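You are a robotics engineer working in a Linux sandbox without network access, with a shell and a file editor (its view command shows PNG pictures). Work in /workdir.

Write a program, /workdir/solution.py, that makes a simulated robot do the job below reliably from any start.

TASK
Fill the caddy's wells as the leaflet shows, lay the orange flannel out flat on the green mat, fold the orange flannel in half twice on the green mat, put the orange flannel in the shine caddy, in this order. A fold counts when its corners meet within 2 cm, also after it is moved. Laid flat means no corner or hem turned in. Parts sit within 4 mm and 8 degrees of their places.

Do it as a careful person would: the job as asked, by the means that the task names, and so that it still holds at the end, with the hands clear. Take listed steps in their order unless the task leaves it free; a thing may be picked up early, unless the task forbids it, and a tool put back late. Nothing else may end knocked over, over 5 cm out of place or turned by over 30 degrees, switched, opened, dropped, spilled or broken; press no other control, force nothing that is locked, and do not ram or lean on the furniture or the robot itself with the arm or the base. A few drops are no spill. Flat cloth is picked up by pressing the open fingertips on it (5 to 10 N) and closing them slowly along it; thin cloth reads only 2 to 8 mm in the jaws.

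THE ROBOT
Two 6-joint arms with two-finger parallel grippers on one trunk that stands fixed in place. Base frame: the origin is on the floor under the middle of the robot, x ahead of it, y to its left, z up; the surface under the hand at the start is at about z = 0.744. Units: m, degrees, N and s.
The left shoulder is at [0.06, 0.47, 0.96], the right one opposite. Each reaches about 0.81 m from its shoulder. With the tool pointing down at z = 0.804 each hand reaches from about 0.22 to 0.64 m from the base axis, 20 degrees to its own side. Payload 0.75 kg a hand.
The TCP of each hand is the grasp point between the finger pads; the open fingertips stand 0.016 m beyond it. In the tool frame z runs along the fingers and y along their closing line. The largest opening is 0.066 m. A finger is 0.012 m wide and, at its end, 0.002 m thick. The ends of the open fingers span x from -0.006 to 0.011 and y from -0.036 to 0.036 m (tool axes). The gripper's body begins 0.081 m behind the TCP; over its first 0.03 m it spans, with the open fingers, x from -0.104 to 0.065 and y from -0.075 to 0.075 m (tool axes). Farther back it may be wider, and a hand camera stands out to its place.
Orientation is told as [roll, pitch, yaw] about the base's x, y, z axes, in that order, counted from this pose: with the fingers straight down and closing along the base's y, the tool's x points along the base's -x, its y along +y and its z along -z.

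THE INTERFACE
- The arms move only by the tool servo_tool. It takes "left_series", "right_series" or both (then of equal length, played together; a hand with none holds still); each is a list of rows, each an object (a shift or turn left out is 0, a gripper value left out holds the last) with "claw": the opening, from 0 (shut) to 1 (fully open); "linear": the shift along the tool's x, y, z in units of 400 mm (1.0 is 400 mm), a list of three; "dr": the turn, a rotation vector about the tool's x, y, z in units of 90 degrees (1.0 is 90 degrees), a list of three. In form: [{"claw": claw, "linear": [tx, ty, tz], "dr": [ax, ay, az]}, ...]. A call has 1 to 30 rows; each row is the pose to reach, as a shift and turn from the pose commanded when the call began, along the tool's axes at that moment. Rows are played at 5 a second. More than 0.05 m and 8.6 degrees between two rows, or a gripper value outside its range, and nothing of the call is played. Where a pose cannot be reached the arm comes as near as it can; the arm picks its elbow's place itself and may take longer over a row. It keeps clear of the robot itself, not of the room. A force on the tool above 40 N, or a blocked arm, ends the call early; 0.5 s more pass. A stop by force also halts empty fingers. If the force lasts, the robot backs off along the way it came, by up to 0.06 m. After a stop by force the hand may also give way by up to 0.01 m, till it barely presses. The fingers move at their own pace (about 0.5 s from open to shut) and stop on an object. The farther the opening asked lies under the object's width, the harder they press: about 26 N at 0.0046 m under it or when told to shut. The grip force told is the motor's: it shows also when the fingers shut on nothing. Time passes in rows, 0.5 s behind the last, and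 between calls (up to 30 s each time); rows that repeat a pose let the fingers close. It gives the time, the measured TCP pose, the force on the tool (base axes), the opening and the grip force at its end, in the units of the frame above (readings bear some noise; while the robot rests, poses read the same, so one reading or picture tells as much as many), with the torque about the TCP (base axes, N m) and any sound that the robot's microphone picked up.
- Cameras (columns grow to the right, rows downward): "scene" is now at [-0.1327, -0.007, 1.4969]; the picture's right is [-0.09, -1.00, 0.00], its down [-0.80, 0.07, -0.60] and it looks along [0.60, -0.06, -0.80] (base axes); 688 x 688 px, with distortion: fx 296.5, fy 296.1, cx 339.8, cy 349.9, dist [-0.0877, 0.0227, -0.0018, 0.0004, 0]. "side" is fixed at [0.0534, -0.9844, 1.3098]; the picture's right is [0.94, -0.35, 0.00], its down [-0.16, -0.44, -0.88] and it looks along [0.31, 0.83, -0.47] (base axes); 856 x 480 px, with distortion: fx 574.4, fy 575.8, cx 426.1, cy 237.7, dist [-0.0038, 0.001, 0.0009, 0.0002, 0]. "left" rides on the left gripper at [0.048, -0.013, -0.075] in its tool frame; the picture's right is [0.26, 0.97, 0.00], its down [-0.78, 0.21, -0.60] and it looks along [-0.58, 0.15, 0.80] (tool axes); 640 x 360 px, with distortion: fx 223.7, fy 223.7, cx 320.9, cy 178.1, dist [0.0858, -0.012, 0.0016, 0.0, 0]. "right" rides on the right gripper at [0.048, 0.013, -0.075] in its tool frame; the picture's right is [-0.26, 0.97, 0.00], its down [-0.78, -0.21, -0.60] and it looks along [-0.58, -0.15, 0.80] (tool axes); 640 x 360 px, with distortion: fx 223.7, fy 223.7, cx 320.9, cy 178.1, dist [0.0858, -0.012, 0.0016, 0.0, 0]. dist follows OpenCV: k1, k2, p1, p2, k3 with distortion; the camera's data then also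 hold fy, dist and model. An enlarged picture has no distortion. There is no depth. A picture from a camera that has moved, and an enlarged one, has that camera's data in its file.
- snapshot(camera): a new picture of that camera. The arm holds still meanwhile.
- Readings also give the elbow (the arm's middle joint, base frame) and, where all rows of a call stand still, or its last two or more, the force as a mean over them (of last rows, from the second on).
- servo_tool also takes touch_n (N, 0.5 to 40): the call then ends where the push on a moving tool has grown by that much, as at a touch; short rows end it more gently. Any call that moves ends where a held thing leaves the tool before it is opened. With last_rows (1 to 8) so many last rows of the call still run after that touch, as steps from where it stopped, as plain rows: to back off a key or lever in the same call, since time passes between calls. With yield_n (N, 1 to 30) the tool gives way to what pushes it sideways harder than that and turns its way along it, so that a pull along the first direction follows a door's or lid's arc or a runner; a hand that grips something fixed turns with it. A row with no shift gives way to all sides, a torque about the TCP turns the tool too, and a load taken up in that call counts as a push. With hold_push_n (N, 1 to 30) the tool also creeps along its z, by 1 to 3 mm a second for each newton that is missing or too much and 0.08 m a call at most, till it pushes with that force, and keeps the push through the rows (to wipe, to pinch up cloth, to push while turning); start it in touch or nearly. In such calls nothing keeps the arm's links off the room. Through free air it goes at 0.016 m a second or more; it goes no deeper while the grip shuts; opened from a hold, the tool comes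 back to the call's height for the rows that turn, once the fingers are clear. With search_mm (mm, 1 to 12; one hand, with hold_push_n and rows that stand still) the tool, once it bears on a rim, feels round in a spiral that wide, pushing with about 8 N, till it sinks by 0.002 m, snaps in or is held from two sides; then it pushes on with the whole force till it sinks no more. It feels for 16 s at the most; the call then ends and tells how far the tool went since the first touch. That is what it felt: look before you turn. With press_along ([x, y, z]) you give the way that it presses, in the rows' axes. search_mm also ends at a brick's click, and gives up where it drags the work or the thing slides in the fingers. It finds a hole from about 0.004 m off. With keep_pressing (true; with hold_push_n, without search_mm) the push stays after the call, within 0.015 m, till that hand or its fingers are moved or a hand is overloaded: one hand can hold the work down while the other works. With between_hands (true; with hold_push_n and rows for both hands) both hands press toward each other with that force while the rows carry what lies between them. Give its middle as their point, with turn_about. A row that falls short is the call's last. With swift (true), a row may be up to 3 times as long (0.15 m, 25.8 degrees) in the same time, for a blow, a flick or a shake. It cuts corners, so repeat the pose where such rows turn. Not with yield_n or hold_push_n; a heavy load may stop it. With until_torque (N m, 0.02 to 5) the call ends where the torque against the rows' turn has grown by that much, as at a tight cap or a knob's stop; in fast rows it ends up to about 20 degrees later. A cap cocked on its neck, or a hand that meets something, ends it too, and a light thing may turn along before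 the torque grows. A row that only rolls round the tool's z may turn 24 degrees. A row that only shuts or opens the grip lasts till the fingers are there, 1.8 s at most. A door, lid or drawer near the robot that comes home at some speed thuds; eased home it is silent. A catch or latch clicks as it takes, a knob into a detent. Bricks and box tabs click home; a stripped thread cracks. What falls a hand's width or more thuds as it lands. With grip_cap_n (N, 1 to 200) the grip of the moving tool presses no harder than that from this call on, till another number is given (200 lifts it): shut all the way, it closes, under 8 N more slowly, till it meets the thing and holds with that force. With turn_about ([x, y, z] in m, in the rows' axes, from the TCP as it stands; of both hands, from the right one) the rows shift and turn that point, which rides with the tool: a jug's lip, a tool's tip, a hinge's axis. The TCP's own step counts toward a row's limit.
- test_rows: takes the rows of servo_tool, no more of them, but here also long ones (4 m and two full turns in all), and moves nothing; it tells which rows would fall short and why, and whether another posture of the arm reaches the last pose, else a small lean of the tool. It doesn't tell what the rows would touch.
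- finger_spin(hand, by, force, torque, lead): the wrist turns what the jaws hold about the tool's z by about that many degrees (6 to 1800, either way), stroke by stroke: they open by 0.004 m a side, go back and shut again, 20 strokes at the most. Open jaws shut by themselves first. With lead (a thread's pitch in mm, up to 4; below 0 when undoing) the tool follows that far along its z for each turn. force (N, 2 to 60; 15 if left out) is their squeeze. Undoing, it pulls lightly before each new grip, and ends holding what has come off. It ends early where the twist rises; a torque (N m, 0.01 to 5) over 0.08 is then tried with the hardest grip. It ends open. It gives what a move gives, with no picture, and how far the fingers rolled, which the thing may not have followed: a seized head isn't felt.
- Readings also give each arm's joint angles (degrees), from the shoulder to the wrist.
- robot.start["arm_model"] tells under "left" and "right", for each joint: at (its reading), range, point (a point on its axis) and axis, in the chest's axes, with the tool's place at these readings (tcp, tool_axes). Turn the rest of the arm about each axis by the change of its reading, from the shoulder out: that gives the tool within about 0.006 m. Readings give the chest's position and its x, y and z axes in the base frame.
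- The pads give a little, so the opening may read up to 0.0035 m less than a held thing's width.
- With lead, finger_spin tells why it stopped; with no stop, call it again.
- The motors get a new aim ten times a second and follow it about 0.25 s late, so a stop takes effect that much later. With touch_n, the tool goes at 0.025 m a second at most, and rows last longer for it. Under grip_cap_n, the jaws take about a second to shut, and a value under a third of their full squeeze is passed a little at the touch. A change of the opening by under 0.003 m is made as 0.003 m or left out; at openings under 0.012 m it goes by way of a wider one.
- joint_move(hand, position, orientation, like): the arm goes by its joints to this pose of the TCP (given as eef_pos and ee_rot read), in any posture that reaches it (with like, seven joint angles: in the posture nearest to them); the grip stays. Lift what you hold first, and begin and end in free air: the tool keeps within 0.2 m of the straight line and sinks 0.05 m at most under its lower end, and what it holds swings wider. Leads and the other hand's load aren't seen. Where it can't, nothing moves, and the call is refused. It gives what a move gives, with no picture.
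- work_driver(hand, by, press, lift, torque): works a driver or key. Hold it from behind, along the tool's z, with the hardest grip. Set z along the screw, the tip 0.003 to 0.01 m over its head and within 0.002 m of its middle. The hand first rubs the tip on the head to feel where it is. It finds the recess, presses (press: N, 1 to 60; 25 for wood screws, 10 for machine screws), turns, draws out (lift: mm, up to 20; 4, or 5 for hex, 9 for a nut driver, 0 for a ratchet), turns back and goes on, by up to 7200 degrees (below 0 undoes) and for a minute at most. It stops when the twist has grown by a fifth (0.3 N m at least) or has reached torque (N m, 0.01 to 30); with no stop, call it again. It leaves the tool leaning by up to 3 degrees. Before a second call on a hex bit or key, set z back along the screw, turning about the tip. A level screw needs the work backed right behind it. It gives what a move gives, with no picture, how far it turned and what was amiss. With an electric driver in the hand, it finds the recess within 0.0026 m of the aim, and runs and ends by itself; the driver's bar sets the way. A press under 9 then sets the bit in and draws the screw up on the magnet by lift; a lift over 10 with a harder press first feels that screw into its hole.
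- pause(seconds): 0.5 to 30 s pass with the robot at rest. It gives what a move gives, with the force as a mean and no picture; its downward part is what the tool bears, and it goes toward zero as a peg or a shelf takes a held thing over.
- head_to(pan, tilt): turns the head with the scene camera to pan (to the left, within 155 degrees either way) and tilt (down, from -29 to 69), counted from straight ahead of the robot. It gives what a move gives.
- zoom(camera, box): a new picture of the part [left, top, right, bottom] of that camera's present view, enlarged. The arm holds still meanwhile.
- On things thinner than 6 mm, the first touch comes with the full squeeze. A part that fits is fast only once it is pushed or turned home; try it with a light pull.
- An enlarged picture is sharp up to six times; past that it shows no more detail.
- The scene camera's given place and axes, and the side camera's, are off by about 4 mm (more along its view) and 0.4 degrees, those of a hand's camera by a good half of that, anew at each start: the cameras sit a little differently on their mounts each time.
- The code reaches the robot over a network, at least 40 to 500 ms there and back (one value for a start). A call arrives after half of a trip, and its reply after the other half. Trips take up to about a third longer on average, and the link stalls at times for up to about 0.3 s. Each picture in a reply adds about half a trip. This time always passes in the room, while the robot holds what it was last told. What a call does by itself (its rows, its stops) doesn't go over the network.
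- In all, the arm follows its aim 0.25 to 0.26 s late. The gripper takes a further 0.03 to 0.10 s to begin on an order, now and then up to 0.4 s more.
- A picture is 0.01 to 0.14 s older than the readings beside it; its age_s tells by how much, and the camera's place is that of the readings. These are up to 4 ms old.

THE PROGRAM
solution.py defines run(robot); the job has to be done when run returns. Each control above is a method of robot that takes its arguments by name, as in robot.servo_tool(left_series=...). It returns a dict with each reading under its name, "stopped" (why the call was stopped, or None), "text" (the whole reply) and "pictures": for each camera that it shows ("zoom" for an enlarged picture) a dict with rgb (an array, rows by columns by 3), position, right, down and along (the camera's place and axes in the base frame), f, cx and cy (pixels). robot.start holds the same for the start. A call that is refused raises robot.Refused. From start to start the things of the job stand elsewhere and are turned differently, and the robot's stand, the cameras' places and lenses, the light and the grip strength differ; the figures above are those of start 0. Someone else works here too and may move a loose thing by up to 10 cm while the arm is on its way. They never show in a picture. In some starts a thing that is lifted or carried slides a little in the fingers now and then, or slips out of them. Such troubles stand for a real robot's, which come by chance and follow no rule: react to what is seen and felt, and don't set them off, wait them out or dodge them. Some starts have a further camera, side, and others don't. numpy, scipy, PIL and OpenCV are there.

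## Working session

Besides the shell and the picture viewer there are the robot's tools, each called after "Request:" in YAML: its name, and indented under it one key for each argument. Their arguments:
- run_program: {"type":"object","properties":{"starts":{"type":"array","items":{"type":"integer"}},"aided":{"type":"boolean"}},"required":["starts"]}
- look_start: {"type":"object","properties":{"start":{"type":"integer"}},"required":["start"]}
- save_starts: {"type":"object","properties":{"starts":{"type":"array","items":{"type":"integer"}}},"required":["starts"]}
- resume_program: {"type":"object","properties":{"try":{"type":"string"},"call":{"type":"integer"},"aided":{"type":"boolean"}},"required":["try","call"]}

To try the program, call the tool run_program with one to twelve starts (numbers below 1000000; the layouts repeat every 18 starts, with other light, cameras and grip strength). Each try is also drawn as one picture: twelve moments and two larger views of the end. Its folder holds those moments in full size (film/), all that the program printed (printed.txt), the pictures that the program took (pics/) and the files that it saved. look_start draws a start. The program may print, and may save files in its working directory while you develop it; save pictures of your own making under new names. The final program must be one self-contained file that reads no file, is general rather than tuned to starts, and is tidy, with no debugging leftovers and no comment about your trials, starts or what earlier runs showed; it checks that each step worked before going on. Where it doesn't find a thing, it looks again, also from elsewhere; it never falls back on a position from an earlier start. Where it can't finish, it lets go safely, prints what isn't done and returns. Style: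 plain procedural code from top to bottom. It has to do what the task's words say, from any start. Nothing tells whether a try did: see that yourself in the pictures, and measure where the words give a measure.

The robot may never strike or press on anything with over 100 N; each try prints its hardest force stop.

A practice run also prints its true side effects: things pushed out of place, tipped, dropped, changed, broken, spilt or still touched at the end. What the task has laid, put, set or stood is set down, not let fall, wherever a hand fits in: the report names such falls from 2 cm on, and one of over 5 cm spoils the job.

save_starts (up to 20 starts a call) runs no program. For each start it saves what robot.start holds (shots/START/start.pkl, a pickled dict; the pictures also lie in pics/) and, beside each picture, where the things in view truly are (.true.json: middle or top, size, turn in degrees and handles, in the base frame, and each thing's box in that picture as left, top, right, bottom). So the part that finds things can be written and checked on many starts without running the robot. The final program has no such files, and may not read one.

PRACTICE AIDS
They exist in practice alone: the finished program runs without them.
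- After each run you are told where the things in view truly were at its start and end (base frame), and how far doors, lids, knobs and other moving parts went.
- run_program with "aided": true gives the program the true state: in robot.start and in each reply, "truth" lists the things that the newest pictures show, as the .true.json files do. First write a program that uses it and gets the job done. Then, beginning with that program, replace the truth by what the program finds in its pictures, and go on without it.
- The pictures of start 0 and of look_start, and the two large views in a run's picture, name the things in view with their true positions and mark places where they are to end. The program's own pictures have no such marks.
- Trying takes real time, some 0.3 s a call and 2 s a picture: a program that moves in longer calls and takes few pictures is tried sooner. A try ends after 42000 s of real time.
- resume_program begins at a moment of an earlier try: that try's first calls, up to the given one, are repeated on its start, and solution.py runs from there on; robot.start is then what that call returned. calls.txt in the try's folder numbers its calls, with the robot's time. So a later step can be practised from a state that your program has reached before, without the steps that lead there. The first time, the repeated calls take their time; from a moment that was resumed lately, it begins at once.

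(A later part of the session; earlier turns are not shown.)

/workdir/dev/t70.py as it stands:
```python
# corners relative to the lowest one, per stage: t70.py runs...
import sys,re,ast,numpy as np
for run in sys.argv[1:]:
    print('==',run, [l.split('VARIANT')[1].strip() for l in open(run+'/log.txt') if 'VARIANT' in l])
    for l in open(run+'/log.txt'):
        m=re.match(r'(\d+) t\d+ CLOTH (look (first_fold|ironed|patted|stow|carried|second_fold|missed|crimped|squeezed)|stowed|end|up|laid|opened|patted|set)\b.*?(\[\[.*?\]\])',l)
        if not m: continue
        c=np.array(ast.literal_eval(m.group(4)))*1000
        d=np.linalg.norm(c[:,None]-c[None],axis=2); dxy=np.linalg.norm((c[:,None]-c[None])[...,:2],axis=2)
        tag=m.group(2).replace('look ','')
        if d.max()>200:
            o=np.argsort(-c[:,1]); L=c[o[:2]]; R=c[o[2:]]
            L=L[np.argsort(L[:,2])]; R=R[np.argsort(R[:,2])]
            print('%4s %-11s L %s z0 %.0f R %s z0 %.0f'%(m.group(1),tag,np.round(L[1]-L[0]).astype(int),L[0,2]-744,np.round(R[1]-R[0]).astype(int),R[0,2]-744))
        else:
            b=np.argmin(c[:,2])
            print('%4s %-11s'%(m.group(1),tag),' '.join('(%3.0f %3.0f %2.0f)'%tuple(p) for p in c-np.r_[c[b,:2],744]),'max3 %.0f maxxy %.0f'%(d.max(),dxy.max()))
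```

Request:
run_program:
  starts: [3,5,7,9,11,12,14,19,22,26,31,35]
  aided: true

```text
start 3: the program ran to its end; ended at 580 s after 394 calls; force stops 0; side effects: none; picture: runs/100_start3/film.png
truly, at the start (base frame, m): wax tin middle [0.38, 0.354, 0.753], turned -11.0 degrees; dauber middle [0.336, 0.139, 0.779], turned -23.0 degrees; cream jar middle [0.301, 0.279, 0.764], turned 109.0 degrees; edge dye bottle middle [0.296, 0.374, 0.777], turned -120.0 degrees; orange flannel middle [0.579, 0.285, 0.755], its own corners [[0.613, 0.268, 0.741], [0.58, 0.194, 0.741], [0.61, 0.187, 0.741], [0.486, 0.32, 0.741]], 35% lying open; green mat top [0.445, -0.085, 0.744], turned -90.0 degrees; caddy top [0.475, -0.41, 0.746], turned -90.0 degrees; steel shank middle [0.38, 0.523, 0.76], turned 0.0 degrees; heel dowel middle [0.473, 0.525, 0.769], turned 0.0 degrees; heel dowel middle [0.518, 0.525, 0.769], turned 0.0 degrees; rubber top piece middle [0.344, 0.585, 0.762], turned 0.0 degrees; cork filler middle [0.447, 0.586, 0.76], turned 0.0 degrees; toe plate middle [0.541, 0.585, 0.761], turned 0.0 degrees
truly, at the end (base frame, m): wax tin middle [0.331, -0.326, 0.759], turned -86.0 degrees; dauber middle [0.331, -0.389, 0.785], turned -31.0 degrees; cream jar middle [0.331, -0.447, 0.77], turned -47.0 degrees; edge dye bottle middle [0.331, -0.504, 0.783], turned 76.0 degrees; orange flannel middle [0.478, -0.414, 0.75], its own corners [[0.466, -0.317, 0.75], [0.474, -0.327, 0.759], [0.473, -0.329, 0.761], [0.466, -0.319, 0.749]], 27% lying open; green mat top [0.445, -0.085, 0.744], turned -90.0 degrees; caddy top [0.475, -0.41, 0.746], turned -90.0 degrees; rubber top piece middle [0.344, 0.585, 0.762], turned 0.0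 degrees; dark heel lift middle [0.344, 0.673, 0.761], turned 0.0 degrees; steel shank middle [0.38, 0.523, 0.76], turned 0.0 degrees; cork filler middle [0.447, 0.586, 0.76], turned 0.0 degrees; dark heel lift middle [0.444, 0.673, 0.761], turned 0.0 degrees; parts board middle [0.445, 0.665, 0.756], turned -90.0 degrees; heel dowel middle [0.473, 0.525, 0.769], turned 0.0 degrees; leather sole middle [0.445, 0.773, 0.768], turned 0.0 degrees; heel dowel middle [0.518, 0.525, 0.769], turned 0.0 degrees

start 5: the program ran to its end; ended at 605 s after 408 calls; force stops 0; side effects: none; picture: runs/100_start5/film.png
truly, at the start (base frame, m): wax tin middle [0.352, 0.513, 0.753], turned 90.0 degrees; dauber middle [0.337, 0.302, 0.779], turned -141.0 degrees; cream jar middle [0.345, 0.402, 0.764], turned -33.0 degrees; edge dye bottle middle [0.435, 0.313, 0.777], turned 137.0 degrees; orange flannel middle [0.593, 0.403, 0.756], its own corners [[0.616, 0.38, 0.741], [0.583, 0.298, 0.741], [0.624, 0.305, 0.742], [0.514, 0.458, 0.741]], 32% lying open; green mat top [0.445, 0.065, 0.744], turned -90.0 degrees; caddy top [0.475, -0.26, 0.746], turned -90.0 degrees; shine caddy middle [0.435, -0.26, 0.756], turned -90.0 degrees; steel shank middle [0.38, 0.673, 0.76], turned 0.0 degrees; heel dowel middle [0.473, 0.675, 0.769], turned 0.0 degrees; heel dowel middle [0.518, 0.675, 0.769], turned 0.0 degrees
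truly, at the end (base frame, m): wax tin middle [0.333, -0.177, 0.759], turned 8.0 degrees; dauber middle [0.331, -0.241, 0.785], turned -162.0 degrees; cream jar middle [0.33, -0.297, 0.77], turned -75.0 degrees; edge dye bottle middle [0.33, -0.355, 0.783], turned 119.0 degrees; orange flannel middle [0.466, -0.255, 0.75], its own corners [[0.45, -0.162, 0.751], [0.455, -0.164, 0.752], [0.451, -0.172, 0.756], [0.448, -0.16, 0.747]], 27% lying open; green mat top [0.445, 0.065, 0.744], turned -90.0 degrees; caddy top [0.475, -0.26, 0.746], turned -90.0 degrees; steel shank middle [0.38, 0.673, 0.76], turned 0.0 degrees; rubber top piece middle [0.344, 0.735, 0.762], turned 0.0 degrees; heel dowel middle [0.473, 0.675, 0.769], turned 0.0 degrees; cork filler middle [0.447, 0.736, 0.76], turned 0.0 degrees; dark heel lift middle [0.344, 0.823, 0.761], turned 0.0 degrees; toe half middle [0.478, -0.698, 0.761], turned 0.0 degrees; heel dowel middle [0.518, 0.675, 0.769], turned 0.0 degrees; toe half middle [0.477, -0.782, 0.761], turned 0.0 degrees; dark heel lift middle [0.444, 0.823, 0.761], turned 0.0 degrees

start 7: the program ran to its end; ended at 594 s after 387 calls; force stops 0; side effects: none; picture: runs/100_start7/film.png
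truly, at the start (base frame, m): wax tin middle [0.327, 0.327, 0.753], turned 171.0 degrees; dauber middle [0.307, 0.157, 0.779], turned -72.0 degrees; cream jar middle [0.402, 0.125, 0.764], turned -127.0 degrees; edge dye bottle middle [0.305, 0.067, 0.777], turned -38.0 degrees; orange flannel middle [0.548, 0.2, 0.755], its own corners [[0.584, 0.195, 0.741], [0.605, 0.104, 0.741], [0.622, 0.14, 0.743], [0.471, 0.199, 0.741]], 32% lying open; green mat top [0.445, -0.135, 0.744], turned -90.0 degrees; caddy top [0.475, -0.46, 0.746], turned -90.0 degrees; shine caddy middle [0.435, -0.46, 0.756], turned -90.0 degrees; leaflet middle [0.724, -0.276, 0.873], turned -93.0 degrees
truly, at the end (base frame, m): wax tin middle [0.328, -0.376, 0.759], turned 99.0 degrees; dauber middle [0.327, -0.438, 0.785], turned -76.0 degrees; cream jar middle [0.329, -0.495, 0.77], turned 76.0 degrees; edge dye bottle middle [0.326, -0.552, 0.783], turned -168.0 degrees; orange flannel middle [0.476, -0.468, 0.751], its own corners [[0.465, -0.374, 0.749], [0.461, -0.391, 0.759], [0.461, -0.377, 0.756], [0.462, -0.374, 0.755]], 26% lying open; green mat top [0.445, -0.135, 0.744], turned -90.0 degrees; caddy top [0.471, -0.458, 0.746], turned -90.0 degrees; dark heel lift middle [0.344, 0.623, 0.761], turned 0.0 degrees; rubber top piece middle [0.344, 0.535, 0.762], turned 0.0 degrees; dark heel lift middle [0.444, 0.623, 0.761], turned 0.0 degrees; steel shank middle [0.38, 0.473, 0.76], turned 0.0 degrees; cork filler middle [0.447, 0.536, 0.76], turned 0.0 degrees; leather sole middle [0.445, 0.723, 0.768], turned 0.0 degrees; parts board middle [0.445, 0.615, 0.756], turned -90.0 degrees; heel dowel middle [0.473, 0.475, 0.769], turned 0.0 degrees; shine caddy middle [0.431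, -0.458, 0.756], turned -90.0 degrees

start 9: the program ran to its end; ended at 692 s after 432 calls; force stops 0; side effects: none; picture: runs/100_start9/film.png
truly, at the start (base frame, m): wax tin middle [0.348, 0.399, 0.753], turned 103.0 degrees; dauber middle [0.3, 0.301, 0.779], turned 110.0 degrees; cream jar middle [0.374, 0.479, 0.764], turned -29.0 degrees; edge dye bottle middle [0.424, 0.316, 0.777], turned 65.0 degrees; orange flannel middle [0.589, 0.411, 0.756], its own corners [[0.614, 0.402, 0.741], [0.597, 0.319, 0.741], [0.643, 0.329, 0.742], [0.491, 0.436, 0.741]], 34% lying open; green mat top [0.445, 0.065, 0.744], turned -90.0 degrees; caddy top [0.475, -0.26, 0.746], turned -90.0 degrees; shine caddy middle [0.435, -0.26, 0.756], turned -90.0 degrees; steel shank middle [0.38, 0.673, 0.76], turned 0.0 degrees; heel dowel middle [0.473, 0.675, 0.769], turned 0.0 degrees; heel dowel middle [0.518, 0.675, 0.769], turned 0.0 degrees; rubber top piece middle [0.344, 0.735, 0.762], turned 0.0 degrees
truly, at the end (base frame, m): wax tin middle [0.33, -0.177, 0.759], turned 6.0 degrees; dauber middle [0.331, -0.24, 0.785], turned 94.0 degrees; cream jar middle [0.33, -0.296, 0.77], turned -84.0 degrees; edge dye bottle middle [0.331, -0.354, 0.783], turned 49.0 degrees; orange flannel middle [0.471, -0.266, 0.751], its own corners [[0.454, -0.174, 0.751], [0.452, -0.184, 0.763], [0.454, -0.175, 0.759], [0.457, -0.174, 0.752]], 26% lying open; green mat top [0.445, 0.065, 0.744], turned -90.0 degrees; caddy top [0.475, -0.26, 0.746], turned -90.0 degrees; steel shank middle [0.38, 0.673, 0.76], turned 0.0 degrees; rubber top piece middle [0.344, 0.735, 0.762], turned 0.0 degrees; heel dowel middle [0.473, 0.675, 0.769], turned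 0.0 degrees; cork filler middle [0.447, 0.736, 0.76], turned 0.0 degrees; dark heel lift middle [0.344, 0.823, 0.761], turned 0.0 degrees; toe half middle [0.478, -0.698, 0.761], turned 0.0 degrees; heel dowel middle [0.518, 0.675, 0.769], turned 0.0 degrees; toe half middle [0.477, -0.782, 0.761], turned 0.0 degrees; dark heel lift middle [0.444, 0.823, 0.761], turned 0.0 degrees

start 11: the program ran to its end; ended at 598 s after 400 calls; force stops 0; side effects: none; picture: runs/100_start11/film.png
truly, at the start (base frame, m): wax tin middle [0.306, 0.321, 0.753], turned -24.0 degrees; dauber middle [0.272, 0.21, 0.779], turned -115.0 degrees; cream jar middle [0.415, 0.285, 0.764], turned -65.0 degrees; edge dye bottle middle [0.326, 0.234, 0.777], turned -170.0 degrees; orange flannel middle [0.534, 0.423, 0.756], its own corners [[0.554, 0.404, 0.741], [0.522, 0.324, 0.761], [0.565, 0.345, 0.751], [0.458, 0.468, 0.741]], 29% lying open; green mat top [0.445, 0.015, 0.744], turned -90.0 degrees; caddy top [0.475, -0.31, 0.746], turned -90.0 degrees; steel shank middle [0.38, 0.623, 0.76], turned 0.0 degrees
truly, at the end (base frame, m): wax tin middle [0.326, -0.228, 0.759], turned -77.0 degrees; dauber middle [0.326, -0.292, 0.785], turned -34.0 degrees; cream jar middle [0.325, -0.348, 0.77], turned -86.0 degrees; edge dye bottle middle [0.327, -0.406, 0.783], turned -170.0 degrees; orange flannel middle [0.464, -0.304, 0.75], its own corners [[0.452, -0.209, 0.755], [0.462, -0.216, 0.751], [0.46, -0.22, 0.758], [0.452, -0.207, 0.749]], 27% lying open; green mat top [0.445, 0.015, 0.744], turned -90.0 degrees; caddy top [0.469, -0.312, 0.746], turned -91.0 degrees; rubber top piece middle [0.344, 0.685, 0.762], turned 0.0 degrees; steel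 shank middle [0.38, 0.623, 0.76], turned 0.0 degrees; dark heel lift middle [0.344, 0.773, 0.761], turned 0.0 degrees; cork filler middle [0.447, 0.686, 0.76], turned 0.0 degrees; heel dowel middle [0.473, 0.625, 0.769], turned 0.0 degrees; dark heel lift middle [0.444, 0.773, 0.761], turned 0.0 degrees; heel dowel middle [0.518, 0.625, 0.769], turned 0.0 degrees; toe half middle [0.478, -0.748, 0.761], turned 0.0 degrees; parts board middle [0.445, 0.765, 0.756], turned -90.0 degrees

start 12: the program ran to its end; ended at 817 s after 466 calls; force stops 0; side effects: none; picture: runs/100_start12/film.png
truly, at the start (base frame, m): wax tin middle [0.24, 0.217, 0.753], turned 143.0 degrees; dauber middle [0.265, 0.424, 0.779], turned 169.0 degrees; cream jar middle [0.317, 0.267, 0.764], turned -90.0 degrees; edge dye bottle middle [0.333, 0.174, 0.777], turned -100.0 degrees; orange flannel middle [0.496, 0.279, 0.756], its own corners [[0.525, 0.268, 0.741], [0.498, 0.177, 0.741], [0.547, 0.194, 0.744], [0.43, 0.31, 0.741]], 29% lying open; green mat top [0.395, -0.085, 0.744], turned -90.0 degrees; caddy top [0.425, -0.41, 0.746], turned -90.0 degrees; steel shank middle [0.33, 0.523, 0.76], turned 0.0 degrees; heel dowel middle [0.423, 0.525, 0.769], turned 0.0 degrees; heel dowel middle [0.468, 0.525, 0.769], turned 0.0 degrees; cork filler middle [0.397, 0.586, 0.76], turned 0.0 degrees; rubber top piece middle [0.294, 0.585, 0.762], turned 0.0 degrees
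truly, at the end (base frame, m): wax tin middle [0.281, -0.326, 0.759], turned 18.0 degrees; dauber middle [0.281, -0.39, 0.785], turned 128.0 degrees; cream jar middle [0.281, -0.448, 0.77], turned 104.0 degrees; edge dye bottle middle [0.281, -0.504, 0.783], turned 117.0 degrees; orange flannel middle [0.438, -0.401, 0.751], its own corners [[0.459, -0.31, 0.749], [0.452, -0.306, 0.752], [0.44, -0.313, 0.759], [0.454, -0.332, 0.759]], 26% lying open; green mat top [0.395, -0.085, 0.744], turned -90.0 degrees; caddy top [0.425, -0.41, 0.746], turned -90.0 degrees; rubber top piece middle [0.294, 0.585, 0.762], turned 0.0 degrees; dark heel lift middle [0.294, 0.673, 0.761], turned 0.0 degrees; dark heel lift middle [0.394, 0.673, 0.761], turned 0.0 degrees; cork filler middle [0.397, 0.586, 0.76], turned 0.0 degrees; steel shank middle [0.33, 0.523, 0.76], turned 0.0 degrees; parts board middle [0.395, 0.665, 0.756], turned -90.0 degrees; heel dowel middle [0.423, 0.525, 0.769], turned 0.0 degrees; leather sole middle [0.395, 0.773, 0.768], turned 0.0 degrees; heel dowel middle [0.468, 0.525, 0.769], turned 0.0 degrees

start 14: the program ran to its end; ended at 567 s after 356 calls; force stops 0; side effects: none; picture: runs/100_start14/film.png
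truly, at the start (base frame, m): wax tin middle [0.238, 0.553, 0.753], turned 164.0 degrees; dauber middle [0.225, 0.315, 0.779], turned -136.0 degrees; cream jar middle [0.325, 0.525, 0.764], turned -42.0 degrees; edge dye bottle middle [0.285, 0.388, 0.777], turned -92.0 degrees; orange flannel middle [0.476, 0.44, 0.755], its own corners [[0.515, 0.427, 0.741], [0.477, 0.344, 0.741], [0.482, 0.336, 0.743], [0.403, 0.479, 0.742]], 37% lying open; green mat top [0.345, 0.065, 0.744], turned -90.0 degrees; caddy top [0.375, -0.26, 0.746], turned -90.0 degrees; shine caddy middle [0.335, -0.26, 0.756], turned -90.0 degrees; leaflet middle [0.627, -0.01, 0.873], turned -94.0 degrees; heel dowel middle [0.372, 0.675, 0.769], turned 0.0 degrees; heel dowel middle [0.417, 0.675, 0.769], turned 0.0 degrees; steel shank middle [0.28, 0.673, 0.76], turned 0.0 degrees; cork filler middle [0.347, 0.736, 0.76], turned 0.0 degrees
truly, at the end (base frame, m): wax tin middle [0.234, -0.176, 0.759], turned 55.0 degrees; dauber middle [0.231, -0.24, 0.785], turned 48.0 degrees; cream jar middle [0.231, -0.297, 0.77], turned 130.0 degrees; edge dye bottle middle [0.231, -0.356, 0.783], turned -60.0 degrees; orange flannel middle [0.39, 0.034, 0.746], its own corners [[0.255, 0.168, 0.745], [0.52, 0.166, 0.76], [0.523, -0.106, 0.747], [0.256, -0.101, 0.745]], 100% lying open; green mat top [0.345, 0.065, 0.744], turned -90.0 degrees; caddy top [0.375, -0.26, 0.746], turned -90.0 degrees; steel shank middle [0.28, 0.673, 0.76], turned 0.0 degrees; heel dowel middle [0.372, 0.675, 0.769], turned 0.0 degrees; rubber top piece middle [0.244, 0.735, 0.762], turned 0.0 degrees; toe half middle [0.378, -0.698, 0.761], turned 0.0 degrees; heel dowel middle [0.417, 0.675, 0.769], turned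 0.0 degrees; cork filler middle [0.347, 0.736, 0.76], turned 0.0 degrees; toe half middle [0.378, -0.782, 0.761], turned 0.0 degrees; toe plate middle [0.441, 0.735, 0.761], turned 0.0 degrees; dark heel lift middle [0.244, 0.823, 0.761], turned 0.0 degrees
<run_path>.Trouble: the flannel would not lie flat

start 19: the program ran to its end; ended at 655 s after 395 calls; force stops 0; side effects: none; picture: runs/100_start19/film.png
truly, at the start (base frame, m): wax tin middle [0.344, 0.299, 0.753], turned -88.0 degrees; dauber middle [0.312, 0.089, 0.779], turned -42.0 degrees; cream jar middle [0.4, 0.086, 0.764], turned -93.0 degrees; edge dye bottle middle [0.374, 0.156, 0.777], turned -101.0 degrees; orange flannel middle [0.636, 0.19, 0.753], its own corners [[0.668, 0.173, 0.741], [0.637, 0.086, 0.741], [0.622, 0.079, 0.749], [0.544, 0.26, 0.741]], 37% lying open; green mat top [0.495, -0.135, 0.744], turned -90.0 degrees; caddy top [0.525, -0.46, 0.746], turned -90.0 degrees; steel shank middle [0.43, 0.473, 0.76], turned 0.0 degrees
truly, at the end (base frame, m): wax tin middle [0.381, -0.377, 0.759], turned -156.0 degrees; dauber middle [0.381, -0.44, 0.785], turned -166.0 degrees; cream jar middle [0.38, -0.498, 0.77], turned 125.0 degrees; edge dye bottle middle [0.38, -0.556, 0.783], turned 124.0 degrees; orange flannel middle [0.542, -0.463, 0.752], its own corners [[0.555, -0.369, 0.75], [0.539, -0.394, 0.756], [0.533, -0.369, 0.748], [0.555, -0.366, 0.752]], 27% lying open; green mat top [0.495, -0.135, 0.744], turned -90.0 degrees; caddy top [0.525, -0.461, 0.746], turned -90.0 degrees; dark heel lift middle [0.394, 0.623, 0.761], turned 0.0 degrees; rubber top piece middle [0.394, 0.535, 0.762], turned 0.0 degrees; steel shank middle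 [0.43, 0.473, 0.76], turned 0.0 degrees; dark heel lift middle [0.494, 0.623, 0.761], turned 0.0 degrees; leather sole middle [0.495, 0.723, 0.768], turned 0.0 degrees; cork filler middle [0.497, 0.536, 0.76], turned 0.0 degrees; parts board middle [0.495, 0.615, 0.756], turned -90.0 degrees; shine caddy middle [0.485, -0.461, 0.756], turned -90.0 degrees; heel dowel middle [0.523, 0.475, 0.769], turned 0.0 degrees

start 22: the program ran to its end; ended at 807 s after 374 calls; force stops 0; side effects: none; picture: runs/100_start22/film.png
truly, at the start (base frame, m): wax tin middle [0.343, 0.172, 0.753], turned 34.0 degrees; dauber middle [0.35, 0.304, 0.779], turned 171.0 degrees; cream jar middle [0.47, 0.357, 0.764], turned -118.0 degrees; edge dye bottle middle [0.453, 0.156, 0.777], turned -59.0 degrees; orange flannel middle [0.635, 0.193, 0.757], its own corners [[0.657, 0.172, 0.741], [0.649, 0.104, 0.758], [0.65, 0.091, 0.761], [0.579, 0.271, 0.741]], 29% lying open; green mat top [0.495, -0.135, 0.744], turned -90.0 degrees; caddy top [0.525, -0.46, 0.746], turned -90.0 degrees; steel shank middle [0.43, 0.473, 0.76], turned 0.0 degrees; heel dowel middle [0.522, 0.475, 0.769], turned 0.0 degrees; heel dowel middle [0.567, 0.475, 0.769], turned 0.0 degrees; rubber top piece middle [0.394, 0.535, 0.762], turned 0.0 degrees; cork filler middle [0.497, 0.536, 0.76], turned 0.0 degrees
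truly, at the end (base frame, m): wax tin middle [0.381, -0.377, 0.759], turned -43.0 degrees; dauber middle [0.381, -0.44, 0.785], turned 27.0 degrees; cream jar middle [0.177, -0.103, 0.068], turned -131.0 degrees; edge dye bottle middle [0.453, 0.156, 0.777], turned -59.0 degrees; orange flannel middle [0.635, 0.193, 0.757], its own corners [[0.657, 0.172, 0.741], [0.649, 0.104, 0.758], [0.65, 0.091, 0.761], [0.579, 0.271, 0.741]], 29% lying open; green mat top [0.495, -0.135, 0.744], turned -90.0 degrees; caddy top [0.525, -0.46, 0.746], turned -90.0 degrees; shine caddy middle [0.485, -0.46, 0.756], turned -90.0 degrees; dark heel lift middle [0.394, 0.623, 0.761], turned 0.0 degrees; rubber top piece middle [0.394, 0.535, 0.762], turned 0.0 degrees; steel shank middle [0.43, 0.473, 0.76], turned 0.0 degrees; dark heel lift middle [0.494, 0.623, 0.761], turned 0.0 degrees; cork filler middle [0.497, 0.536, 0.76], turned 0.0 degrees; leather sole middle [0.495, 0.723, 0.768], turned 0.0 degrees; parts board middle [0.495, 0.615, 0.756], turned -90.0 degrees; heel dowel middle [0.522, 0.475, 0.769], turned 0.0 degrees
<run_path>.Trouble: the cream jar was not found

start 26: the program ran to its end; ended at 622 s after 403 calls; force stops 0; side effects: none; picture: runs/100_start26/film.png
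truly, at the start (base frame, m): wax tin middle [0.316, 0.468, 0.753], turned -174.0 degrees; dauber middle [0.309, 0.185, 0.779], turned -164.0 degrees; cream jar middle [0.394, 0.195, 0.764], turned 44.0 degrees; edge dye bottle middle [0.406, 0.272, 0.777], turned 138.0 degrees; orange flannel middle [0.556, 0.331, 0.755], its own corners [[0.589, 0.317, 0.741], [0.557, 0.23, 0.743], [0.543, 0.22, 0.741], [0.475, 0.381, 0.741]], 39% lying open; green mat top [0.445, -0.035, 0.744], turned -90.0 degrees; caddy top [0.475, -0.36, 0.746], turned -90.0 degrees
truly, at the end (base frame, m): wax tin middle [0.332, -0.278, 0.759], turned 102.0 degrees; dauber middle [0.33, -0.343, 0.785], turned -172.0 degrees; cream jar middle [0.33, -0.399, 0.77], turned -93.0 degrees; edge dye bottle middle [0.329, -0.457, 0.783], turned -20.0 degrees; orange flannel middle [0.485, -0.36, 0.751], its own corners [[0.493, -0.269, 0.747], [0.484, -0.265, 0.747], [0.486, -0.267, 0.761], [0.469, -0.277, 0.759]], 26% lying open; green mat top [0.445, -0.035, 0.744], turned -90.0 degrees; caddy top [0.474, -0.363, 0.746], turned -90.0 degrees; rubber top piece middle [0.344, 0.635, 0.762], turned 0.0 degrees; steel shank middle [0.38, 0.573, 0.76], turned 0.0 degrees; dark heel lift middle [0.344, 0.723, 0.761], turned 0.0 degrees; cork filler middle [0.447, 0.636, 0.76], turned 0.0 degrees; heel dowel middle [0.472, 0.575, 0.769], turned 0.0 degrees; dark heel lift middle [0.444, 0.723, 0.761], turned 0.0 degrees; parts board middle [0.445, 0.715, 0.756], turned -90.0 degrees; heel dowel middle [0.517, 0.575, 0.769], turned 0.0 degrees; leather sole middle [0.445, 0.823, 0.768], turned 0.0 degrees

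start 31: the program ran to its end; ended at 644 s after 400 calls; force stops 0; side effects: none; picture: runs/100_start31/film.png
truly, at the start (base frame, m): wax tin middle [0.392, 0.175, 0.753], turned -165.0 degrees; dauber middle [0.297, 0.221, 0.779], turned -165.0 degrees; cream jar middle [0.405, 0.387, 0.764], turned 174.0 degrees; edge dye bottle middle [0.305, 0.151, 0.777], turned 132.0 degrees; orange flannel middle [0.583, 0.25, 0.759], its own corners [[0.606, 0.224, 0.741], [0.567, 0.163, 0.763], [0.607, 0.157, 0.741], [0.512, 0.289, 0.741]], 28% lying open; green mat top [0.445, -0.085, 0.744], turned -90.0 degrees; caddy top [0.475, -0.41, 0.746], turned -90.0 degrees; heel dowel middle [0.472, 0.525, 0.769], turned 0.0 degrees; heel dowel middle [0.517, 0.525, 0.769], turned 0.0 degrees; steel shank middle [0.38, 0.523, 0.76], turned 0.0 degrees; cork filler middle [0.447, 0.586, 0.76], turned 0.0 degrees; rubber top piece middle [0.344, 0.585, 0.762], turned 0.0 degrees; toe plate middle [0.541, 0.585, 0.761], turned 0.0 degrees; shine caddy middle [0.435, -0.41, 0.756], turned -90.0 degrees
truly, at the end (base frame, m): wax tin middle [0.333, -0.326, 0.759], turned 126.0 degrees; dauber middle [0.331, -0.39, 0.785], turned -161.0 degrees; cream jar middle [0.331, -0.447, 0.77], turned -5.0 degrees; edge dye bottle middle [0.332, -0.503, 0.783], turned -6.0 degrees; orange flannel middle [0.449, -0.054, 0.746], its own corners [[0.581, -0.186, 0.758], [0.324, -0.191, 0.757], [0.309, 0.08, 0.745], [0.58, 0.081, 0.753]], 95% lying open; green mat top [0.445, -0.085, 0.744], turned -90.0 degrees; caddy top [0.475, -0.41, 0.746], turned -90.0 degrees; rubber top piece middle [0.344, 0.585, 0.762], turned 0.0 degrees; dark heel lift middle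 [0.344, 0.673, 0.761], turned 0.0 degrees; steel shank middle [0.38, 0.523, 0.76], turned 0.0 degrees; cork filler middle [0.447, 0.586, 0.76], turned 0.0 degrees; dark heel lift middle [0.444, 0.673, 0.761], turned 0.0 degrees; parts board middle [0.445, 0.665, 0.756], turned -90.0 degrees; heel dowel middle [0.472, 0.525, 0.769], turned 0.0 degrees; leather sole middle [0.445, 0.773, 0.768], turned 0.0 degrees; heel dowel middle [0.517, 0.525, 0.769], turned 0.0 degrees
<run_path>.Trouble: the flannel would not lie flat

start 35: the program ran to its end; ended at 673 s after 427 calls; force stops 0; side effects: none; picture: runs/100_start35/film.png
truly, at the start (base frame, m): wax tin middle [0.442, 0.344, 0.753], turned -144.0 degrees; dauber middle [0.472, 0.154, 0.779], turned -143.0 degrees; cream jar middle [0.358, 0.198, 0.764], turned -116.0 degrees; edge dye bottle middle [0.357, 0.264, 0.777], turned 8.0 degrees; orange flannel middle [0.558, 0.2, 0.756], its own corners [[0.594, 0.169, 0.741], [0.555, 0.093, 0.741], [0.59, 0.123, 0.757], [0.467, 0.304, 0.741]], 32% lying open; green mat top [0.495, -0.135, 0.744], turned -90.0 degrees; caddy top [0.525, -0.46, 0.746], turned -90.0 degrees; steel shank middle [0.43, 0.473, 0.76], turned 0.0 degrees; heel dowel middle [0.523, 0.475, 0.769], turned 0.0 degrees; heel dowel middle [0.568, 0.475, 0.769], turned 0.0 degrees; rubber top piece middle [0.394, 0.535, 0.762], turned 0.0 degrees; cork filler middle [0.497, 0.536, 0.76], turned 0.0 degrees
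truly, at the end (base frame, m): wax tin middle [0.38, -0.376, 0.759], turned 134.0 degrees; dauber middle [0.381, -0.439, 0.785], turned 75.0 degrees; cream jar middle [0.38, -0.496, 0.77], turned 117.0 degrees; edge dye bottle middle [0.381, -0.554, 0.783], turned -138.0 degrees; orange flannel middle [0.535, -0.46, 0.751], its own corners [[0.543, -0.361, 0.75], [0.524, -0.383, 0.763], [0.535, -0.372, 0.755], [0.544, -0.365, 0.752]], 26% lying open; green mat top [0.495, -0.135, 0.744], turned -90.0 degrees; caddy top [0.524, -0.46, 0.746], turned -90.0 degrees; dark heel lift middle [0.394, 0.623, 0.761], turned 0.0 degrees; rubber top piece middle [0.394, 0.535, 0.762], turned 0.0 degrees; steel shank middle [0.43, 0.473, 0.76], turned 0.0 degrees; dark heel lift middle [0.494, 0.623, 0.761], turned 0.0 degrees; leather sole middle [0.495, 0.723, 0.768], turned 0.0 degrees; cork filler middle [0.497, 0.536, 0.76], turned 0.0 degrees; parts board middle [0.495, 0.615, 0.756], turned -90.0 degrees; shine caddy middle [0.484, -0.46, 0.756], turned -90.0 degrees; heel dowel middle [0.523, 0.475, 0.769], turned 0.0 degrees
```

```bash
cd /workdir && python3 dev/t70.py runs/100_start{3,5,7,9,11,12,19,26,35} | cut -c1-140
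```

```text
== runs/100_start3 ['sab']
 291 first_fold  L [2 1 4] z0 2 R [13  2  4] z0 1
 309 laid        ( -6   3  2) ( 15 -59 36) ( 16 -67  6) (  0   0  1) max3 74 maxxy 73
 312 opened      (  0   0  1) ( 13  -3 21) ( 13  -6 23) (  6  -3  1) max3 26 maxxy 14
 317 second_fold (  0   0  1) ( 14  -2 19) ( 14  -3 21) (  8  -3  1) max3 25 maxxy 14
 330 ironed      (  0   0  1) ( 15  -1 18) ( 15  -2 20) (  9  -2  1) max3 24 maxxy 15
 345 crimped     (  0   0  1) ( 12  -1 15) ( 13  -1 16) (  9  -2  1) max3 20 maxxy 13
 360 crimped     (  0   0  1) ( 11   0 13) ( 14  -1 13) ( 10  -2  1) max3 18 maxxy 14
 374 up          (  0   0  1) ( 11  -1 14) ( 13  -2 14) (  7  -2  1) max3 18 maxxy 13
 376 laid        (  0   2  7) (  8  -7 16) (  7 -10 17) (  0   0  5) max3 17 maxxy 14
 381 stow        (  0   2  7) (  8  -7 16) (  7  -9 17) (  0   0  5) max3 17 maxxy 13
 383 stow        (  0   2  7) (  8  -7 16) (  7  -9 17) (  0   0  5) max3 17 maxxy 13
 394 patted      (  0   2  6) (  8  -8 15) (  7 -10 17) (  0   0  5) max3 18 maxxy 14
 394 end         (  0   2  6) (  8  -8 15) (  7 -10 17) (  0   0  5) max3 18 maxxy 14
== runs/100_start5 ['ab']
 322 first_fold  L [ 2 -1  7] z0 1 R [17 20 26] z0 1
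 341 laid        (  1  -1  8) ( 23 -18 28) ( 10 -61 11) (  0   0  1) max3 63 maxxy 62
 344 opened      (  1   0  7) ( 13  -5  4) ( 16 -15 33) (  0   0  1) max3 39 maxxy 22
 349 second_fold (  1   0  7) ( 13  -5  4) ( 15 -12 31) (  0   0  1) max3 36 maxxy 19
 363 crimped     (  0   1  4) (  6   0  5) (  5  -7 11) (  0   0  1) max3 13 maxxy 9
 376 crimped     (  0   2  3) (  6   1  4) (  3  -6 10) (  0   0  1) max3 11 maxxy 9
 390 up          (  0   2  3) (  6   1  4) (  6  -6  9) (  0   0  1) max3 12 maxxy 10
 392 laid        (  2  -2  8) (  7  -5  8) (  3 -14 12) (  0   0  3) max3 17 maxxy 14
 397 stow        (  2  -2  7) (  7  -4  8) (  3 -12 12) (  0   0  3) max3 15 maxxy 12
 408 patted      (  2  -2  7) (  7  -4  8) (  3 -12 12) (  0   0  3) max3 15 maxxy 12
 408 end         (  2  -2  7) (  7  -4  8) (  3 -12 12) (  0   0  3) max3 15 maxxy 12
== runs/100_start7 ['ba']
 302 first_fold  L [ -9 -11  18] z0 2 R [-9  2  4] z0 1
 321 laid        (  0   0  6) ( 19 -28 30) ( -7 -13 20) ( -5 -10 19) max3 41 maxxy 34
 324 opened      (  0   0  5) ( 12 -21 24) ( -5 -12 20) ( -6 -11 18) max3 31 maxxy 24
 329 second_fold (  0   0  6) (  8 -19 20) ( -5 -12 20) ( -6 -10 18) max3 25 maxxy 21
 344 crimped     (  0   0  2) (  6 -17 11) ( -8  -9  9) ( -9  -5  9) max3 20 maxxy 19
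 357 crimped     (  0   0  1) (  3 -19 13) ( -8 -10 11) ( -9  -6 11) max3 23 maxxy 19
 369 up          (  0   0  1) (  1 -19 13) ( -8  -9 11) ( -8  -5 10) max3 22 maxxy 19
 371 laid        (  0   0  5) ( -4 -18 16) ( -3  -4 13) ( -3   0 13) max3 21 maxxy 18
 376 stow        (  0   0  5) ( -4 -17 16) ( -4  -4 13) ( -3   0 13) max3 21 maxxy 17
 387 patted      (  0   0  5) ( -4 -17 15) ( -4  -3 12) ( -3   0 11) max3 20 maxxy 17
 387 end         (  0   0  5) ( -4 -17 15) ( -4  -3 12) ( -3   0 11) max3 20 maxxy 17
== runs/100_start9 ['ab']
 344 first_fold  L [-8  1  5] z0 6 R [ 9 -2  6] z0 1
 363 laid        (-10   1 10) ( 16 -70 16) ( -2 -64 23) (  0   0  7) max3 76 maxxy 76
 366 opened      (-12   1 10) (  6 -13 32) ( -1 -11 38) (  0   0  4) max3 36 maxxy 23
 371 second_fold (-12   1 10) (  2 -13 33) ( -1 -10 37) (  0   0  4) max3 34 maxxy 20
 387 crimped     (  0   0  5) ( 13 -10 21) (  2  -2 16) (  6   0  5) max3 23 maxxy 16
 400 crimped     (  0   0  5) (  9  -9 15) (  2  -2 13) (  5   0  5) max3 16 maxxy 13
 414 up          (  0   0  5) (  7  -9 16) (  2  -2 13) (  5   0  5) max3 16 maxxy 11
 416 laid        (  0   0  8) ( -2  -9 20) (  0  -1 16) (  3   1  9) max3 16 maxxy 11
 421 stow        (  0   0  8) ( -2 -10 20) (  0  -1 16) (  3   0  9) max3 16 maxxy 11
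 432 patted      (  0   0  7) ( -2 -10 19) (  0  -1 15) (  3   0  8) max3 16 maxxy 11
 432 end         (  0   0  7) ( -2 -10 19) (  0  -1 15) (  3   0  8) max3 16 maxxy 11
== runs/100_start11 ['ab']
 306 first_fold  L [ 1 -5 16] z0 1 R [18 25 16] z0 1
 327 laid        (  0  -4 13) ( 16 -30 33) ( 18 -71  7) (  0   0  1) max3 73 maxxy 73
 330 opened      (  0  -3 12) ( 11  -9  5) ( 12 -11 28) (  0   0  1) max3 32 maxxy 16
 336 second_fold ( -1  -3 11) ( 11 -10  5) ( 11 -11 28) (  0   0  1) max3 31 maxxy 16
 352 crimped     ( -1  -3 10) ( 11  -4  4) (  9  -4 11) (  0   0  1) max3 14 maxxy 12
 366 crimped     ( -2  -2  8) ( 10  -3  5) (  8  -6 11) (  0   0  1) max3 14 maxxy 12
 380 up          ( -3  -3  8) (  9  -4  5) (  8  -7 12) (  0   0  1) max3 15 maxxy 12
 382 laid        (  0  -2 11) (  9 -10  7) (  7 -13 15) (  0   0  6) max3 17 maxxy 15
 387 stow        (  0  -2 11) (  9  -9  7) (  8 -13 15) (  0   0  6) max3 18 maxxy 15
 389 stow        (  0  -2 11) (  9  -9  7) (  8 -13 15) (  0   0  6) max3 18 maxxy 15
 400 patted      (  0  -2 11) ( 10  -9  7) (  8 -13 14) (  0   0  5) max3 18 maxxy 15
 400 end         (  0  -2 11) ( 10  -9  7) (  8 -13 14) (  0   0  5) max3 18 maxxy 15
== runs/100_start12 ['ab']
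 380 first_fold  L [-4 -7  7] z0 6 R [12  5  7] z0 1
 397 laid        (  0   0  7) ( -5  -5 12) ( -4 -67 39) ( 19 -62 41) max3 74 maxxy 67
 400 opened      (  0   0  6) ( -5  -5 12) ( -6 -32 40) ( 10 -16 38) max3 47 maxxy 33
 405 second_fold (  0   0  5) ( -6  -5 12) ( -6 -25 40) (  7 -12 34) max3 43 maxxy 26
 421 crimped     (  0   0  4) ( -4  -3  4) ( -7 -19 18) ( 13 -16 13) max3 25 maxxy 21
 434 crimped     (  0   0  4) ( -7  -3  5) (-17 -16  9) (  8 -17 14) max3 26 maxxy 25
 448 up          (  0   0  3) ( -7  -2  5) (-18 -13  9) (  6 -17 14) max3 25 maxxy 24
 450 laid        (  0   0  6) ( -7   5 10) (-19  -3 17) ( -5 -22 15) max3 28 maxxy 27
 455 stow        (  0   0  6) ( -7   5  9) (-19  -3 16) ( -6 -22 15) max3 28 maxxy 27
 466 patted      (  0   0  5) ( -7   4  8) (-19  -3 15) ( -5 -22 15) max3 27 maxxy 26
 466 end         (  0   0  5) ( -7   4  8) (-19  -3 15) ( -5 -22 15) max3 27 maxxy 26
== runs/100_start19 ['ab']
 304 first_fold  L [-4  0  4] z0 8 R [-7  4 16] z0 1
 323 laid        ( -6   1 10) ( 54 -78 23) ( -4 -24 42) (  0   0  7) max3 100 maxxy 99
 326 opened      (  4  15  7) ( 62 -59 32) (  0   0  5) ( 11  14  6) max3 97 maxxy 94
 331 second_fold (  5  15  7) ( 23 -14 28) (  0   0  6) ( 12  14  6) max3 40 maxxy 34
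 346 crimped     ( 12  16  2) ( 23 -13 15) (  0   0  1) ( 13  17  3) max3 34 maxxy 32
 361 crimped     ( 16  16  2) ( 26 -13  8) (  0   0  1) ( 18  18  3) max3 32 maxxy 32
 375 up          ( 15  17  2) ( 26 -10  8) (  0   0  1) ( 17  19  3) max3 31 maxxy 30
 377 laid        ( 22   1  8) (  5 -25 11) (  0   0  3) ( 21   3 10) max3 32 maxxy 32
 382 stow        ( 22   1  8) (  5 -24 11) (  0   0  3) ( 21   3 10) max3 31 maxxy 31
 384 stow        ( 22   1  8) (  5 -24 11) (  0   0  3) ( 21   3 10) max3 31 maxxy 31
 395 patted      ( 22   0  6) (  6 -25 12) (  0   0  4) ( 22   3  8) max3 32 maxxy 32
 395 end         ( 22   0  6) (  6 -25 12) (  0   0  4) ( 22   3  8) max3 32 maxxy 32
== runs/100_start26 ['ab']
 314 first_fold  L [ 5 -9 18] z0 1 R [-2 -3  2] z0 1
 333 laid        (  0   0  1) ( -3  -5  5) ( -2  -5 31) ( 11 -44 44) max3 62 maxxy 45
 336 opened      (  0   0  1) ( -4  -5  4) (  0  -4 30) (  1 -23 31) max3 38 maxxy 23
 341 second_fold (  0   0  1) ( -5  -4  3) ( -1  -3 28) (  0 -21 29) max3 35 maxxy 21
 356 crimped     (  0   0  1) (-13  -5  1) ( -8  -1 17) ( -7 -17 17) max3 24 maxxy 18
 371 crimped     (  0   0  1) (-13  -4  1) (-10  -1 15) (-12 -16 15) max3 24 maxxy 20
 385 up          (  0   0  1) (-12  -4  1) ( -9  -1 14) (-13 -16 15) max3 25 maxxy 21
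 387 laid        (  0   0  3) (-10   4  3) ( -8   1 17) (-24 -10 16) max3 29 maxxy 26
 392 stow        (  0   0  3) ( -9   4  3) ( -7   2 17) (-24  -8 15) max3 28 maxxy 25
 403 patted      (  0   0  3) ( -9   4  3) ( -7   2 17) (-24  -8 15) max3 28 maxxy 25
 403 end         (  0   0  3) ( -9   4  3) ( -7   2 17) (-24  -8 15) max3 28 maxxy 25
== runs/100_start35 ['sab']
 325 first_fold  L [16 -4  4] z0 3 R [14 -6  3] z0 4
 344 laid        (  0   0  3) ( 48 -80  5) ( 18 -28 45) ( 15  -6  7) max3 93 maxxy 93
 347 opened      (  0   0  3) ( 39 -63 41) ( 25 -27 44) ( 16  -5  6) max3 83 maxxy 74
 352 second_fold (  0   0  3) ( 40 -61 41) ( 27 -26 43) ( 16  -5  5) max3 82 maxxy 73
 366 ironed      (  0   0  4) (  1 -33 23) (  0 -15 19) (  5  -2  6) max3 38 maxxy 33
 381 crimped     (  0   0  4) ( -2 -34 15) ( -3 -15  9) (  4  -3  5) max3 36 maxxy 34
 396 crimped     (  0   0  5) ( -1 -31 12) ( -4 -14  7) (  4  -2  6) max3 32 maxxy 31
 409 up          (  0   0  4) ( -5 -31 12) ( -6 -14  7) (  4  -2  6) max3 32 maxxy 31
 411 laid        (  0   0  7) (-20 -23 20) ( -9 -12 15) (  0  -4  8) max3 33 maxxy 30
 416 stow        (  0   0  7) (-20 -23 19) ( -9 -12 15) (  0  -4  8) max3 33 maxxy 30
 427 patted      (  0   0  6) (-19 -22 19) ( -8 -11 11) (  1  -4  8) max3 32 maxxy 29
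 427 end         (  0   0  6) (-19 -22 19) ( -8 -11 11) (  1  -4  8) max3 32 maxxy 29
```

```bash
cd /workdir && cut -c1-170 runs/100_start22/log.txt | head -70
```

```text
3 t8 cached calibration
5 t8 WELLS [] [('0.33', array([-4.,  3.])), ('0.29', array([-9.,  8.])), ('0.04', array([ 4., -8.])), ('0.18', array([-5.,  5.]))]
5 t8 MARK wells0
7 t8 SEEN wax tin 0 0.85 [0.3441 0.173  0.74  ] [0. 0. 1.] [0.343, 0.172, 0.753] 0
7 t8 WELL GRIP 0.0 16.274815581293296
10 t14 CLOSE left wax tin 0.88 [0.3439 0.1732 0.74  ] [0. 0. 1.] [0.343, 0.172, 0.753]
12 t16 CLOSE left wax tin 0.85 [0.3439 0.1739 0.74  ] [0. 0. 1.] [0.343, 0.172, 0.753]
18 t22 gripped left [0.347  0.1716 0.7681] miss [ 1.  -0.1  2.1] [-0.2 -0.3  0.7] F [6.1, -5.6, 0.8] w 0.0542 20.4
20 t25 STOPPED servo_tool stopped in row 6 (left hand): the held thing left the tool; the commanded pose is now the measured one
26 t34 WELLS [] [('0.33', array([-4.,  3.])), ('0.28', array([-9.,  8.])), ('0.04', array([ 4., -8.])), ('0.19', array([-6.,  5.]))]
26 t34 MARK wells1
28 t34 SEEN wax tin 0 0.85 [0.3589 0.1175 0.74  ] [0. 0. 1.] [0.358, 0.117, 0.753] 0
28 t34 WELL GRIP 0.0 16.275347142551286
31 t40 CLOSE left wax tin 0.89 [0.3594 0.1188 0.74  ] [0. 0. 1.] [0.358, 0.117, 0.753]
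33 t42 CLOSE left wax tin 0.84 [0.3592 0.1195 0.74  ] [0. 0. 1.] [0.358, 0.117, 0.753]
40 t49 gripped left [0.3615 0.1174 0.7648] miss [-0.4 -0.6 -1.2] [-0.2 -0.  -0.3] F [4.0, -7.0, -0.2] w 0.0538 19.4
44 t55 stood left [ 0.3556 -0.0175  0.7686] miss [  0.2   0.1 -22.1] [-0.  -0.1 -0.6] F [-0.6, 2.4, 7.5] w 0.0538 20.3
51 t69 CLOSE right wax tin 0.94 [ 0.3556 -0.0145  0.744 ] [0. 0. 1.] [0.356, -0.016, 0.757]
53 t71 CLOSE right wax tin 0.90 [ 0.3552 -0.0144  0.744 ] [0. 0. 1.] [0.356, -0.016, 0.757]
60 t78 gripped right [ 0.3591 -0.01    0.7729] miss [2.3 1.9 2.9] [ 0.4 -0.4  0.1] F [-0.2, -0.4, -0.5] w 0.0544 19.7
65 t86 HELD -0.002 0.73 0.78 [-1.3  0.1  0. ] 0.0544
65 t86 WELL [-0.285  0.564  0.   ] 47
73 t93 over well right [ 0.3826 -0.3739  0.7929] miss [-0.5  0.1  0.1] [-0.3 -0.   0.3] F [-6.6, -3.4, 1.4] w 0.0544 20.1
74 t95 tried 0.0064 right [ 0.382  -0.3734  0.7813] miss [-1.1  0.7 -2. ] [-0.1  0.2  0.6] F [0.7, -0.3, 2.2] w 0.0544 20.3
75 t96 seated 0.0078 right [ 0.3821 -0.3734  0.78  ] miss [-1.   0.6 -1.8] [-0.1  0.1  0.6] F [1.3, -0.2, 3.8] w 0.0544 20.0
81 t104 WELLS [0] [('0.86', array([-2.,  0.])), ('0.27', array([-9.,  8.])), ('0.03', array([ 0., -0.])), ('0.18', array([-5.,  5.]))]
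81 t104 MARK wells2
83 t104 SEEN dauber 0 0.77 [0.3529 0.3052 0.74  ] [0. 0. 1.] [0.35, 0.304, 0.779] 0
83 t104 WELL GRIP 0.0 -54.58718559200919
86 t110 CLOSE left dauber 0.64 [0.3513 0.3056 0.74  ] [0. 0. 1.] [0.35, 0.304, 0.779]
88 t110 CLOSE left dauber 0.68 [0.3517 0.3055 0.74  ] [0. 0. 1.] [0.35, 0.304, 0.779]
95 t118 gripped left [0.3546 0.3052 0.7742] miss [0.3 1.1 0.2] [-0.4 -0.2  0.1] F [6.9, -3.2, 0.2] w 0.0266 17.3
99 t127 stood left [ 0.3559 -0.0167  0.7776] miss [  0.6   0.8 -22.7] [-0.1 -0.1  0.1] F [0.6, -1.3, 4.9] w 0.0266 17.0
106 t140 CLOSE right dauber 0.70 [ 0.3554 -0.0126  0.744 ] [0. 0. 1.] [0.356, -0.015, 0.783]
108 t141 CLOSE right dauber 0.69 [ 0.3553 -0.0129  0.744 ] [0. 0. 1.] [0.356, -0.015, 0.783]
115 t149 gripped right [ 0.3589 -0.0094  0.7779] miss [ 2.   1.  -0.1] [ 0.  -0.3 -0.1] F [-5.8, -11.3, 2.5] w 0.0264 20.5
120 t158 HELD 0.005 0.54 0.57 [-0. -0.  0.] 0.0264
120 t158 WELL [-1.0692  0.1281  0.    ] 64
124 t162 over well right [ 0.3808 -0.4432  0.8027] miss [-0.5 -0.  -0.1] [-0.1 -0.   0. ] F [6.5, 0.8, -3.1] w 0.0264 19.4
125 t164 tried 0.0069 right [ 0.3799 -0.4432  0.7909] miss [-1.5 -0.  -2.4] [-0.2  0.  -0.2] F [1.4, -0.3, 2.6] w 0.0264 19.0
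126 t165 seated 0.0117 right [ 0.3799 -0.4432  0.7861] miss [-1.5 -0.   0.3] [-0.1  0.  -0.2] F [-0.3, 0.5, 12.7] w 0.0264 19.0
132 t174 WELLS [0, 1] [('0.86', array([-2.,  0.])), ('0.74', array([-2.,  0.])), ('0.04', array([ 4., -8.])), ('0.18', array([-6.,  5.]))]
132 t174 MARK wells3
134 t174 SEEN cream jar 0 0.79 [0.4736 0.3574 0.74  ] [0. 0. 1.] [0.47, 0.357, 0.764] 0
134 t174 WELL GRIP 0.0 -74.81027817945385
137 t179 CLOSE left cream jar 0.77 [0.472  0.3577 0.74  ] [0. 0. 1.] [0.47, 0.357, 0.764]
139 t181 CLOSE left cream jar 0.82 [0.4722 0.3581 0.74  ] [0. 0. 1.] [0.47, 0.357, 0.764]
145 t187 gripped left [0.4764 0.3585 0.7753] miss [1.3 1.2 1.3] [-0.2 -0.4 -0.1] F [8.6, -2.0, 0.2] w 0.0426 19.9
149 t198 stood left [ 0.3568 -0.0159  0.7789] miss [  0.8   2.7 -22.3] [-0.   0.3 -0.3] F [-1.2, 3.2, 7.0] w 0.0426 20.2
156 t211 CLOSE right cream jar 0.83 [ 0.355  -0.0124  0.744 ] [0. 0. 1.] [0.356, -0.013, 0.768]
158 t213 CLOSE right cream jar 0.82 [ 0.3551 -0.0118  0.744 ] [0. 0. 1.] [0.356, -0.013, 0.768]
164 t219 gripped right [ 0.3586 -0.0069  0.7811] miss [1.9 2.3 3.1] [ 0.3 -0.4  0.2] F [-3.2, -4.2, -0.1] w 0.0428 19.5
166 t222 STOPPED servo_tool stopped in row 1 (right hand): the held thing left the tool; the commanded pose is now the measured one
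172 t230 WELLS [0, 1] [('0.86', array([-2.,  0.])), ('0.74', array([-2.,  0.])), ('0.04', array([ 4., -8.])), ('0.18', array([-6.,  5.]))]
172 t230 MARK wells4
174 t230 SEEN cream jar 0 0.38 [0.4567 0.1511 0.74  ] [0. 0. 1.] [0.177, -0.103, 0.068] 90
174 t230 SEEN cream jar 0 0.26 [0.4935 0.1785 0.74  ] [-0.6947 -0.7193  0.    ] [0.177, -0.103, 0.068] 90
175 t230 SEEN cream jar 1 0.41 [ 0.3464 -0.4659  0.759 ] [0. 0. 1.] [0.177, -0.103, 0.068] 90
175 t230 SEEN cream jar 1 0.35 [ 0.3747 -0.3702  0.759 ] [0.9976 0.0698 0.    ] [0.177, -0.103, 0.068] 90
177 t256 SEEN cream jar 2 0.48 [0.189  0.3499 0.74  ] [0. 0. 1.] [0.177, -0.103, 0.068] 90
177 t256 WELL GRIP 0.0 -74.8054729578598
180 t260 WELLS [0, 1] [('0.87', array([-2.,  0.])), ('0.74', array([-2.,  0.])), ('0.03', array([ 4., -8.])), ('0.19', array([-5.,  5.]))]
180 t260 MARK wells5
182 t260 SEEN cream jar 0 0.38 [0.4567 0.1511 0.74  ] [0. 0. 1.] [0.177, -0.103, 0.068] 90
182 t260 SEEN cream jar 0 0.25 [0.4929 0.1792 0.74  ] [-0.6691 -0.7431  0.    ] [0.177, -0.103, 0.068] 90
183 t260 SEEN cream jar 1 0.41 [ 0.3463 -0.466   0.759 ] [0. 0. 1.] [0.177, -0.103, 0.068] 90
183 t260 SEEN cream jar 1 0.35 [ 0.3693 -0.3713  0.759 ] [ 0.9945 -0.1045  0.    ] [0.177, -0.103, 0.068] 90
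185 t287 SEEN cream jar 2 0.43 [0.1794 0.2932 0.74  ] [0. 0. 1.] [0.177, -0.103, 0.068] 90
185 t287 SEEN cream jar 2 0.25 [0.2798 0.2316 0.74  ] [-0.9976 -0.0698  0.    ] [0.177, -0.103, 0.068] 90
187 t290 SEEN cream jar 3 0.56 [0.1794 0.1386 0.74  ] [0. 0. 1.] [0.177, -0.103, 0.068] 90
```

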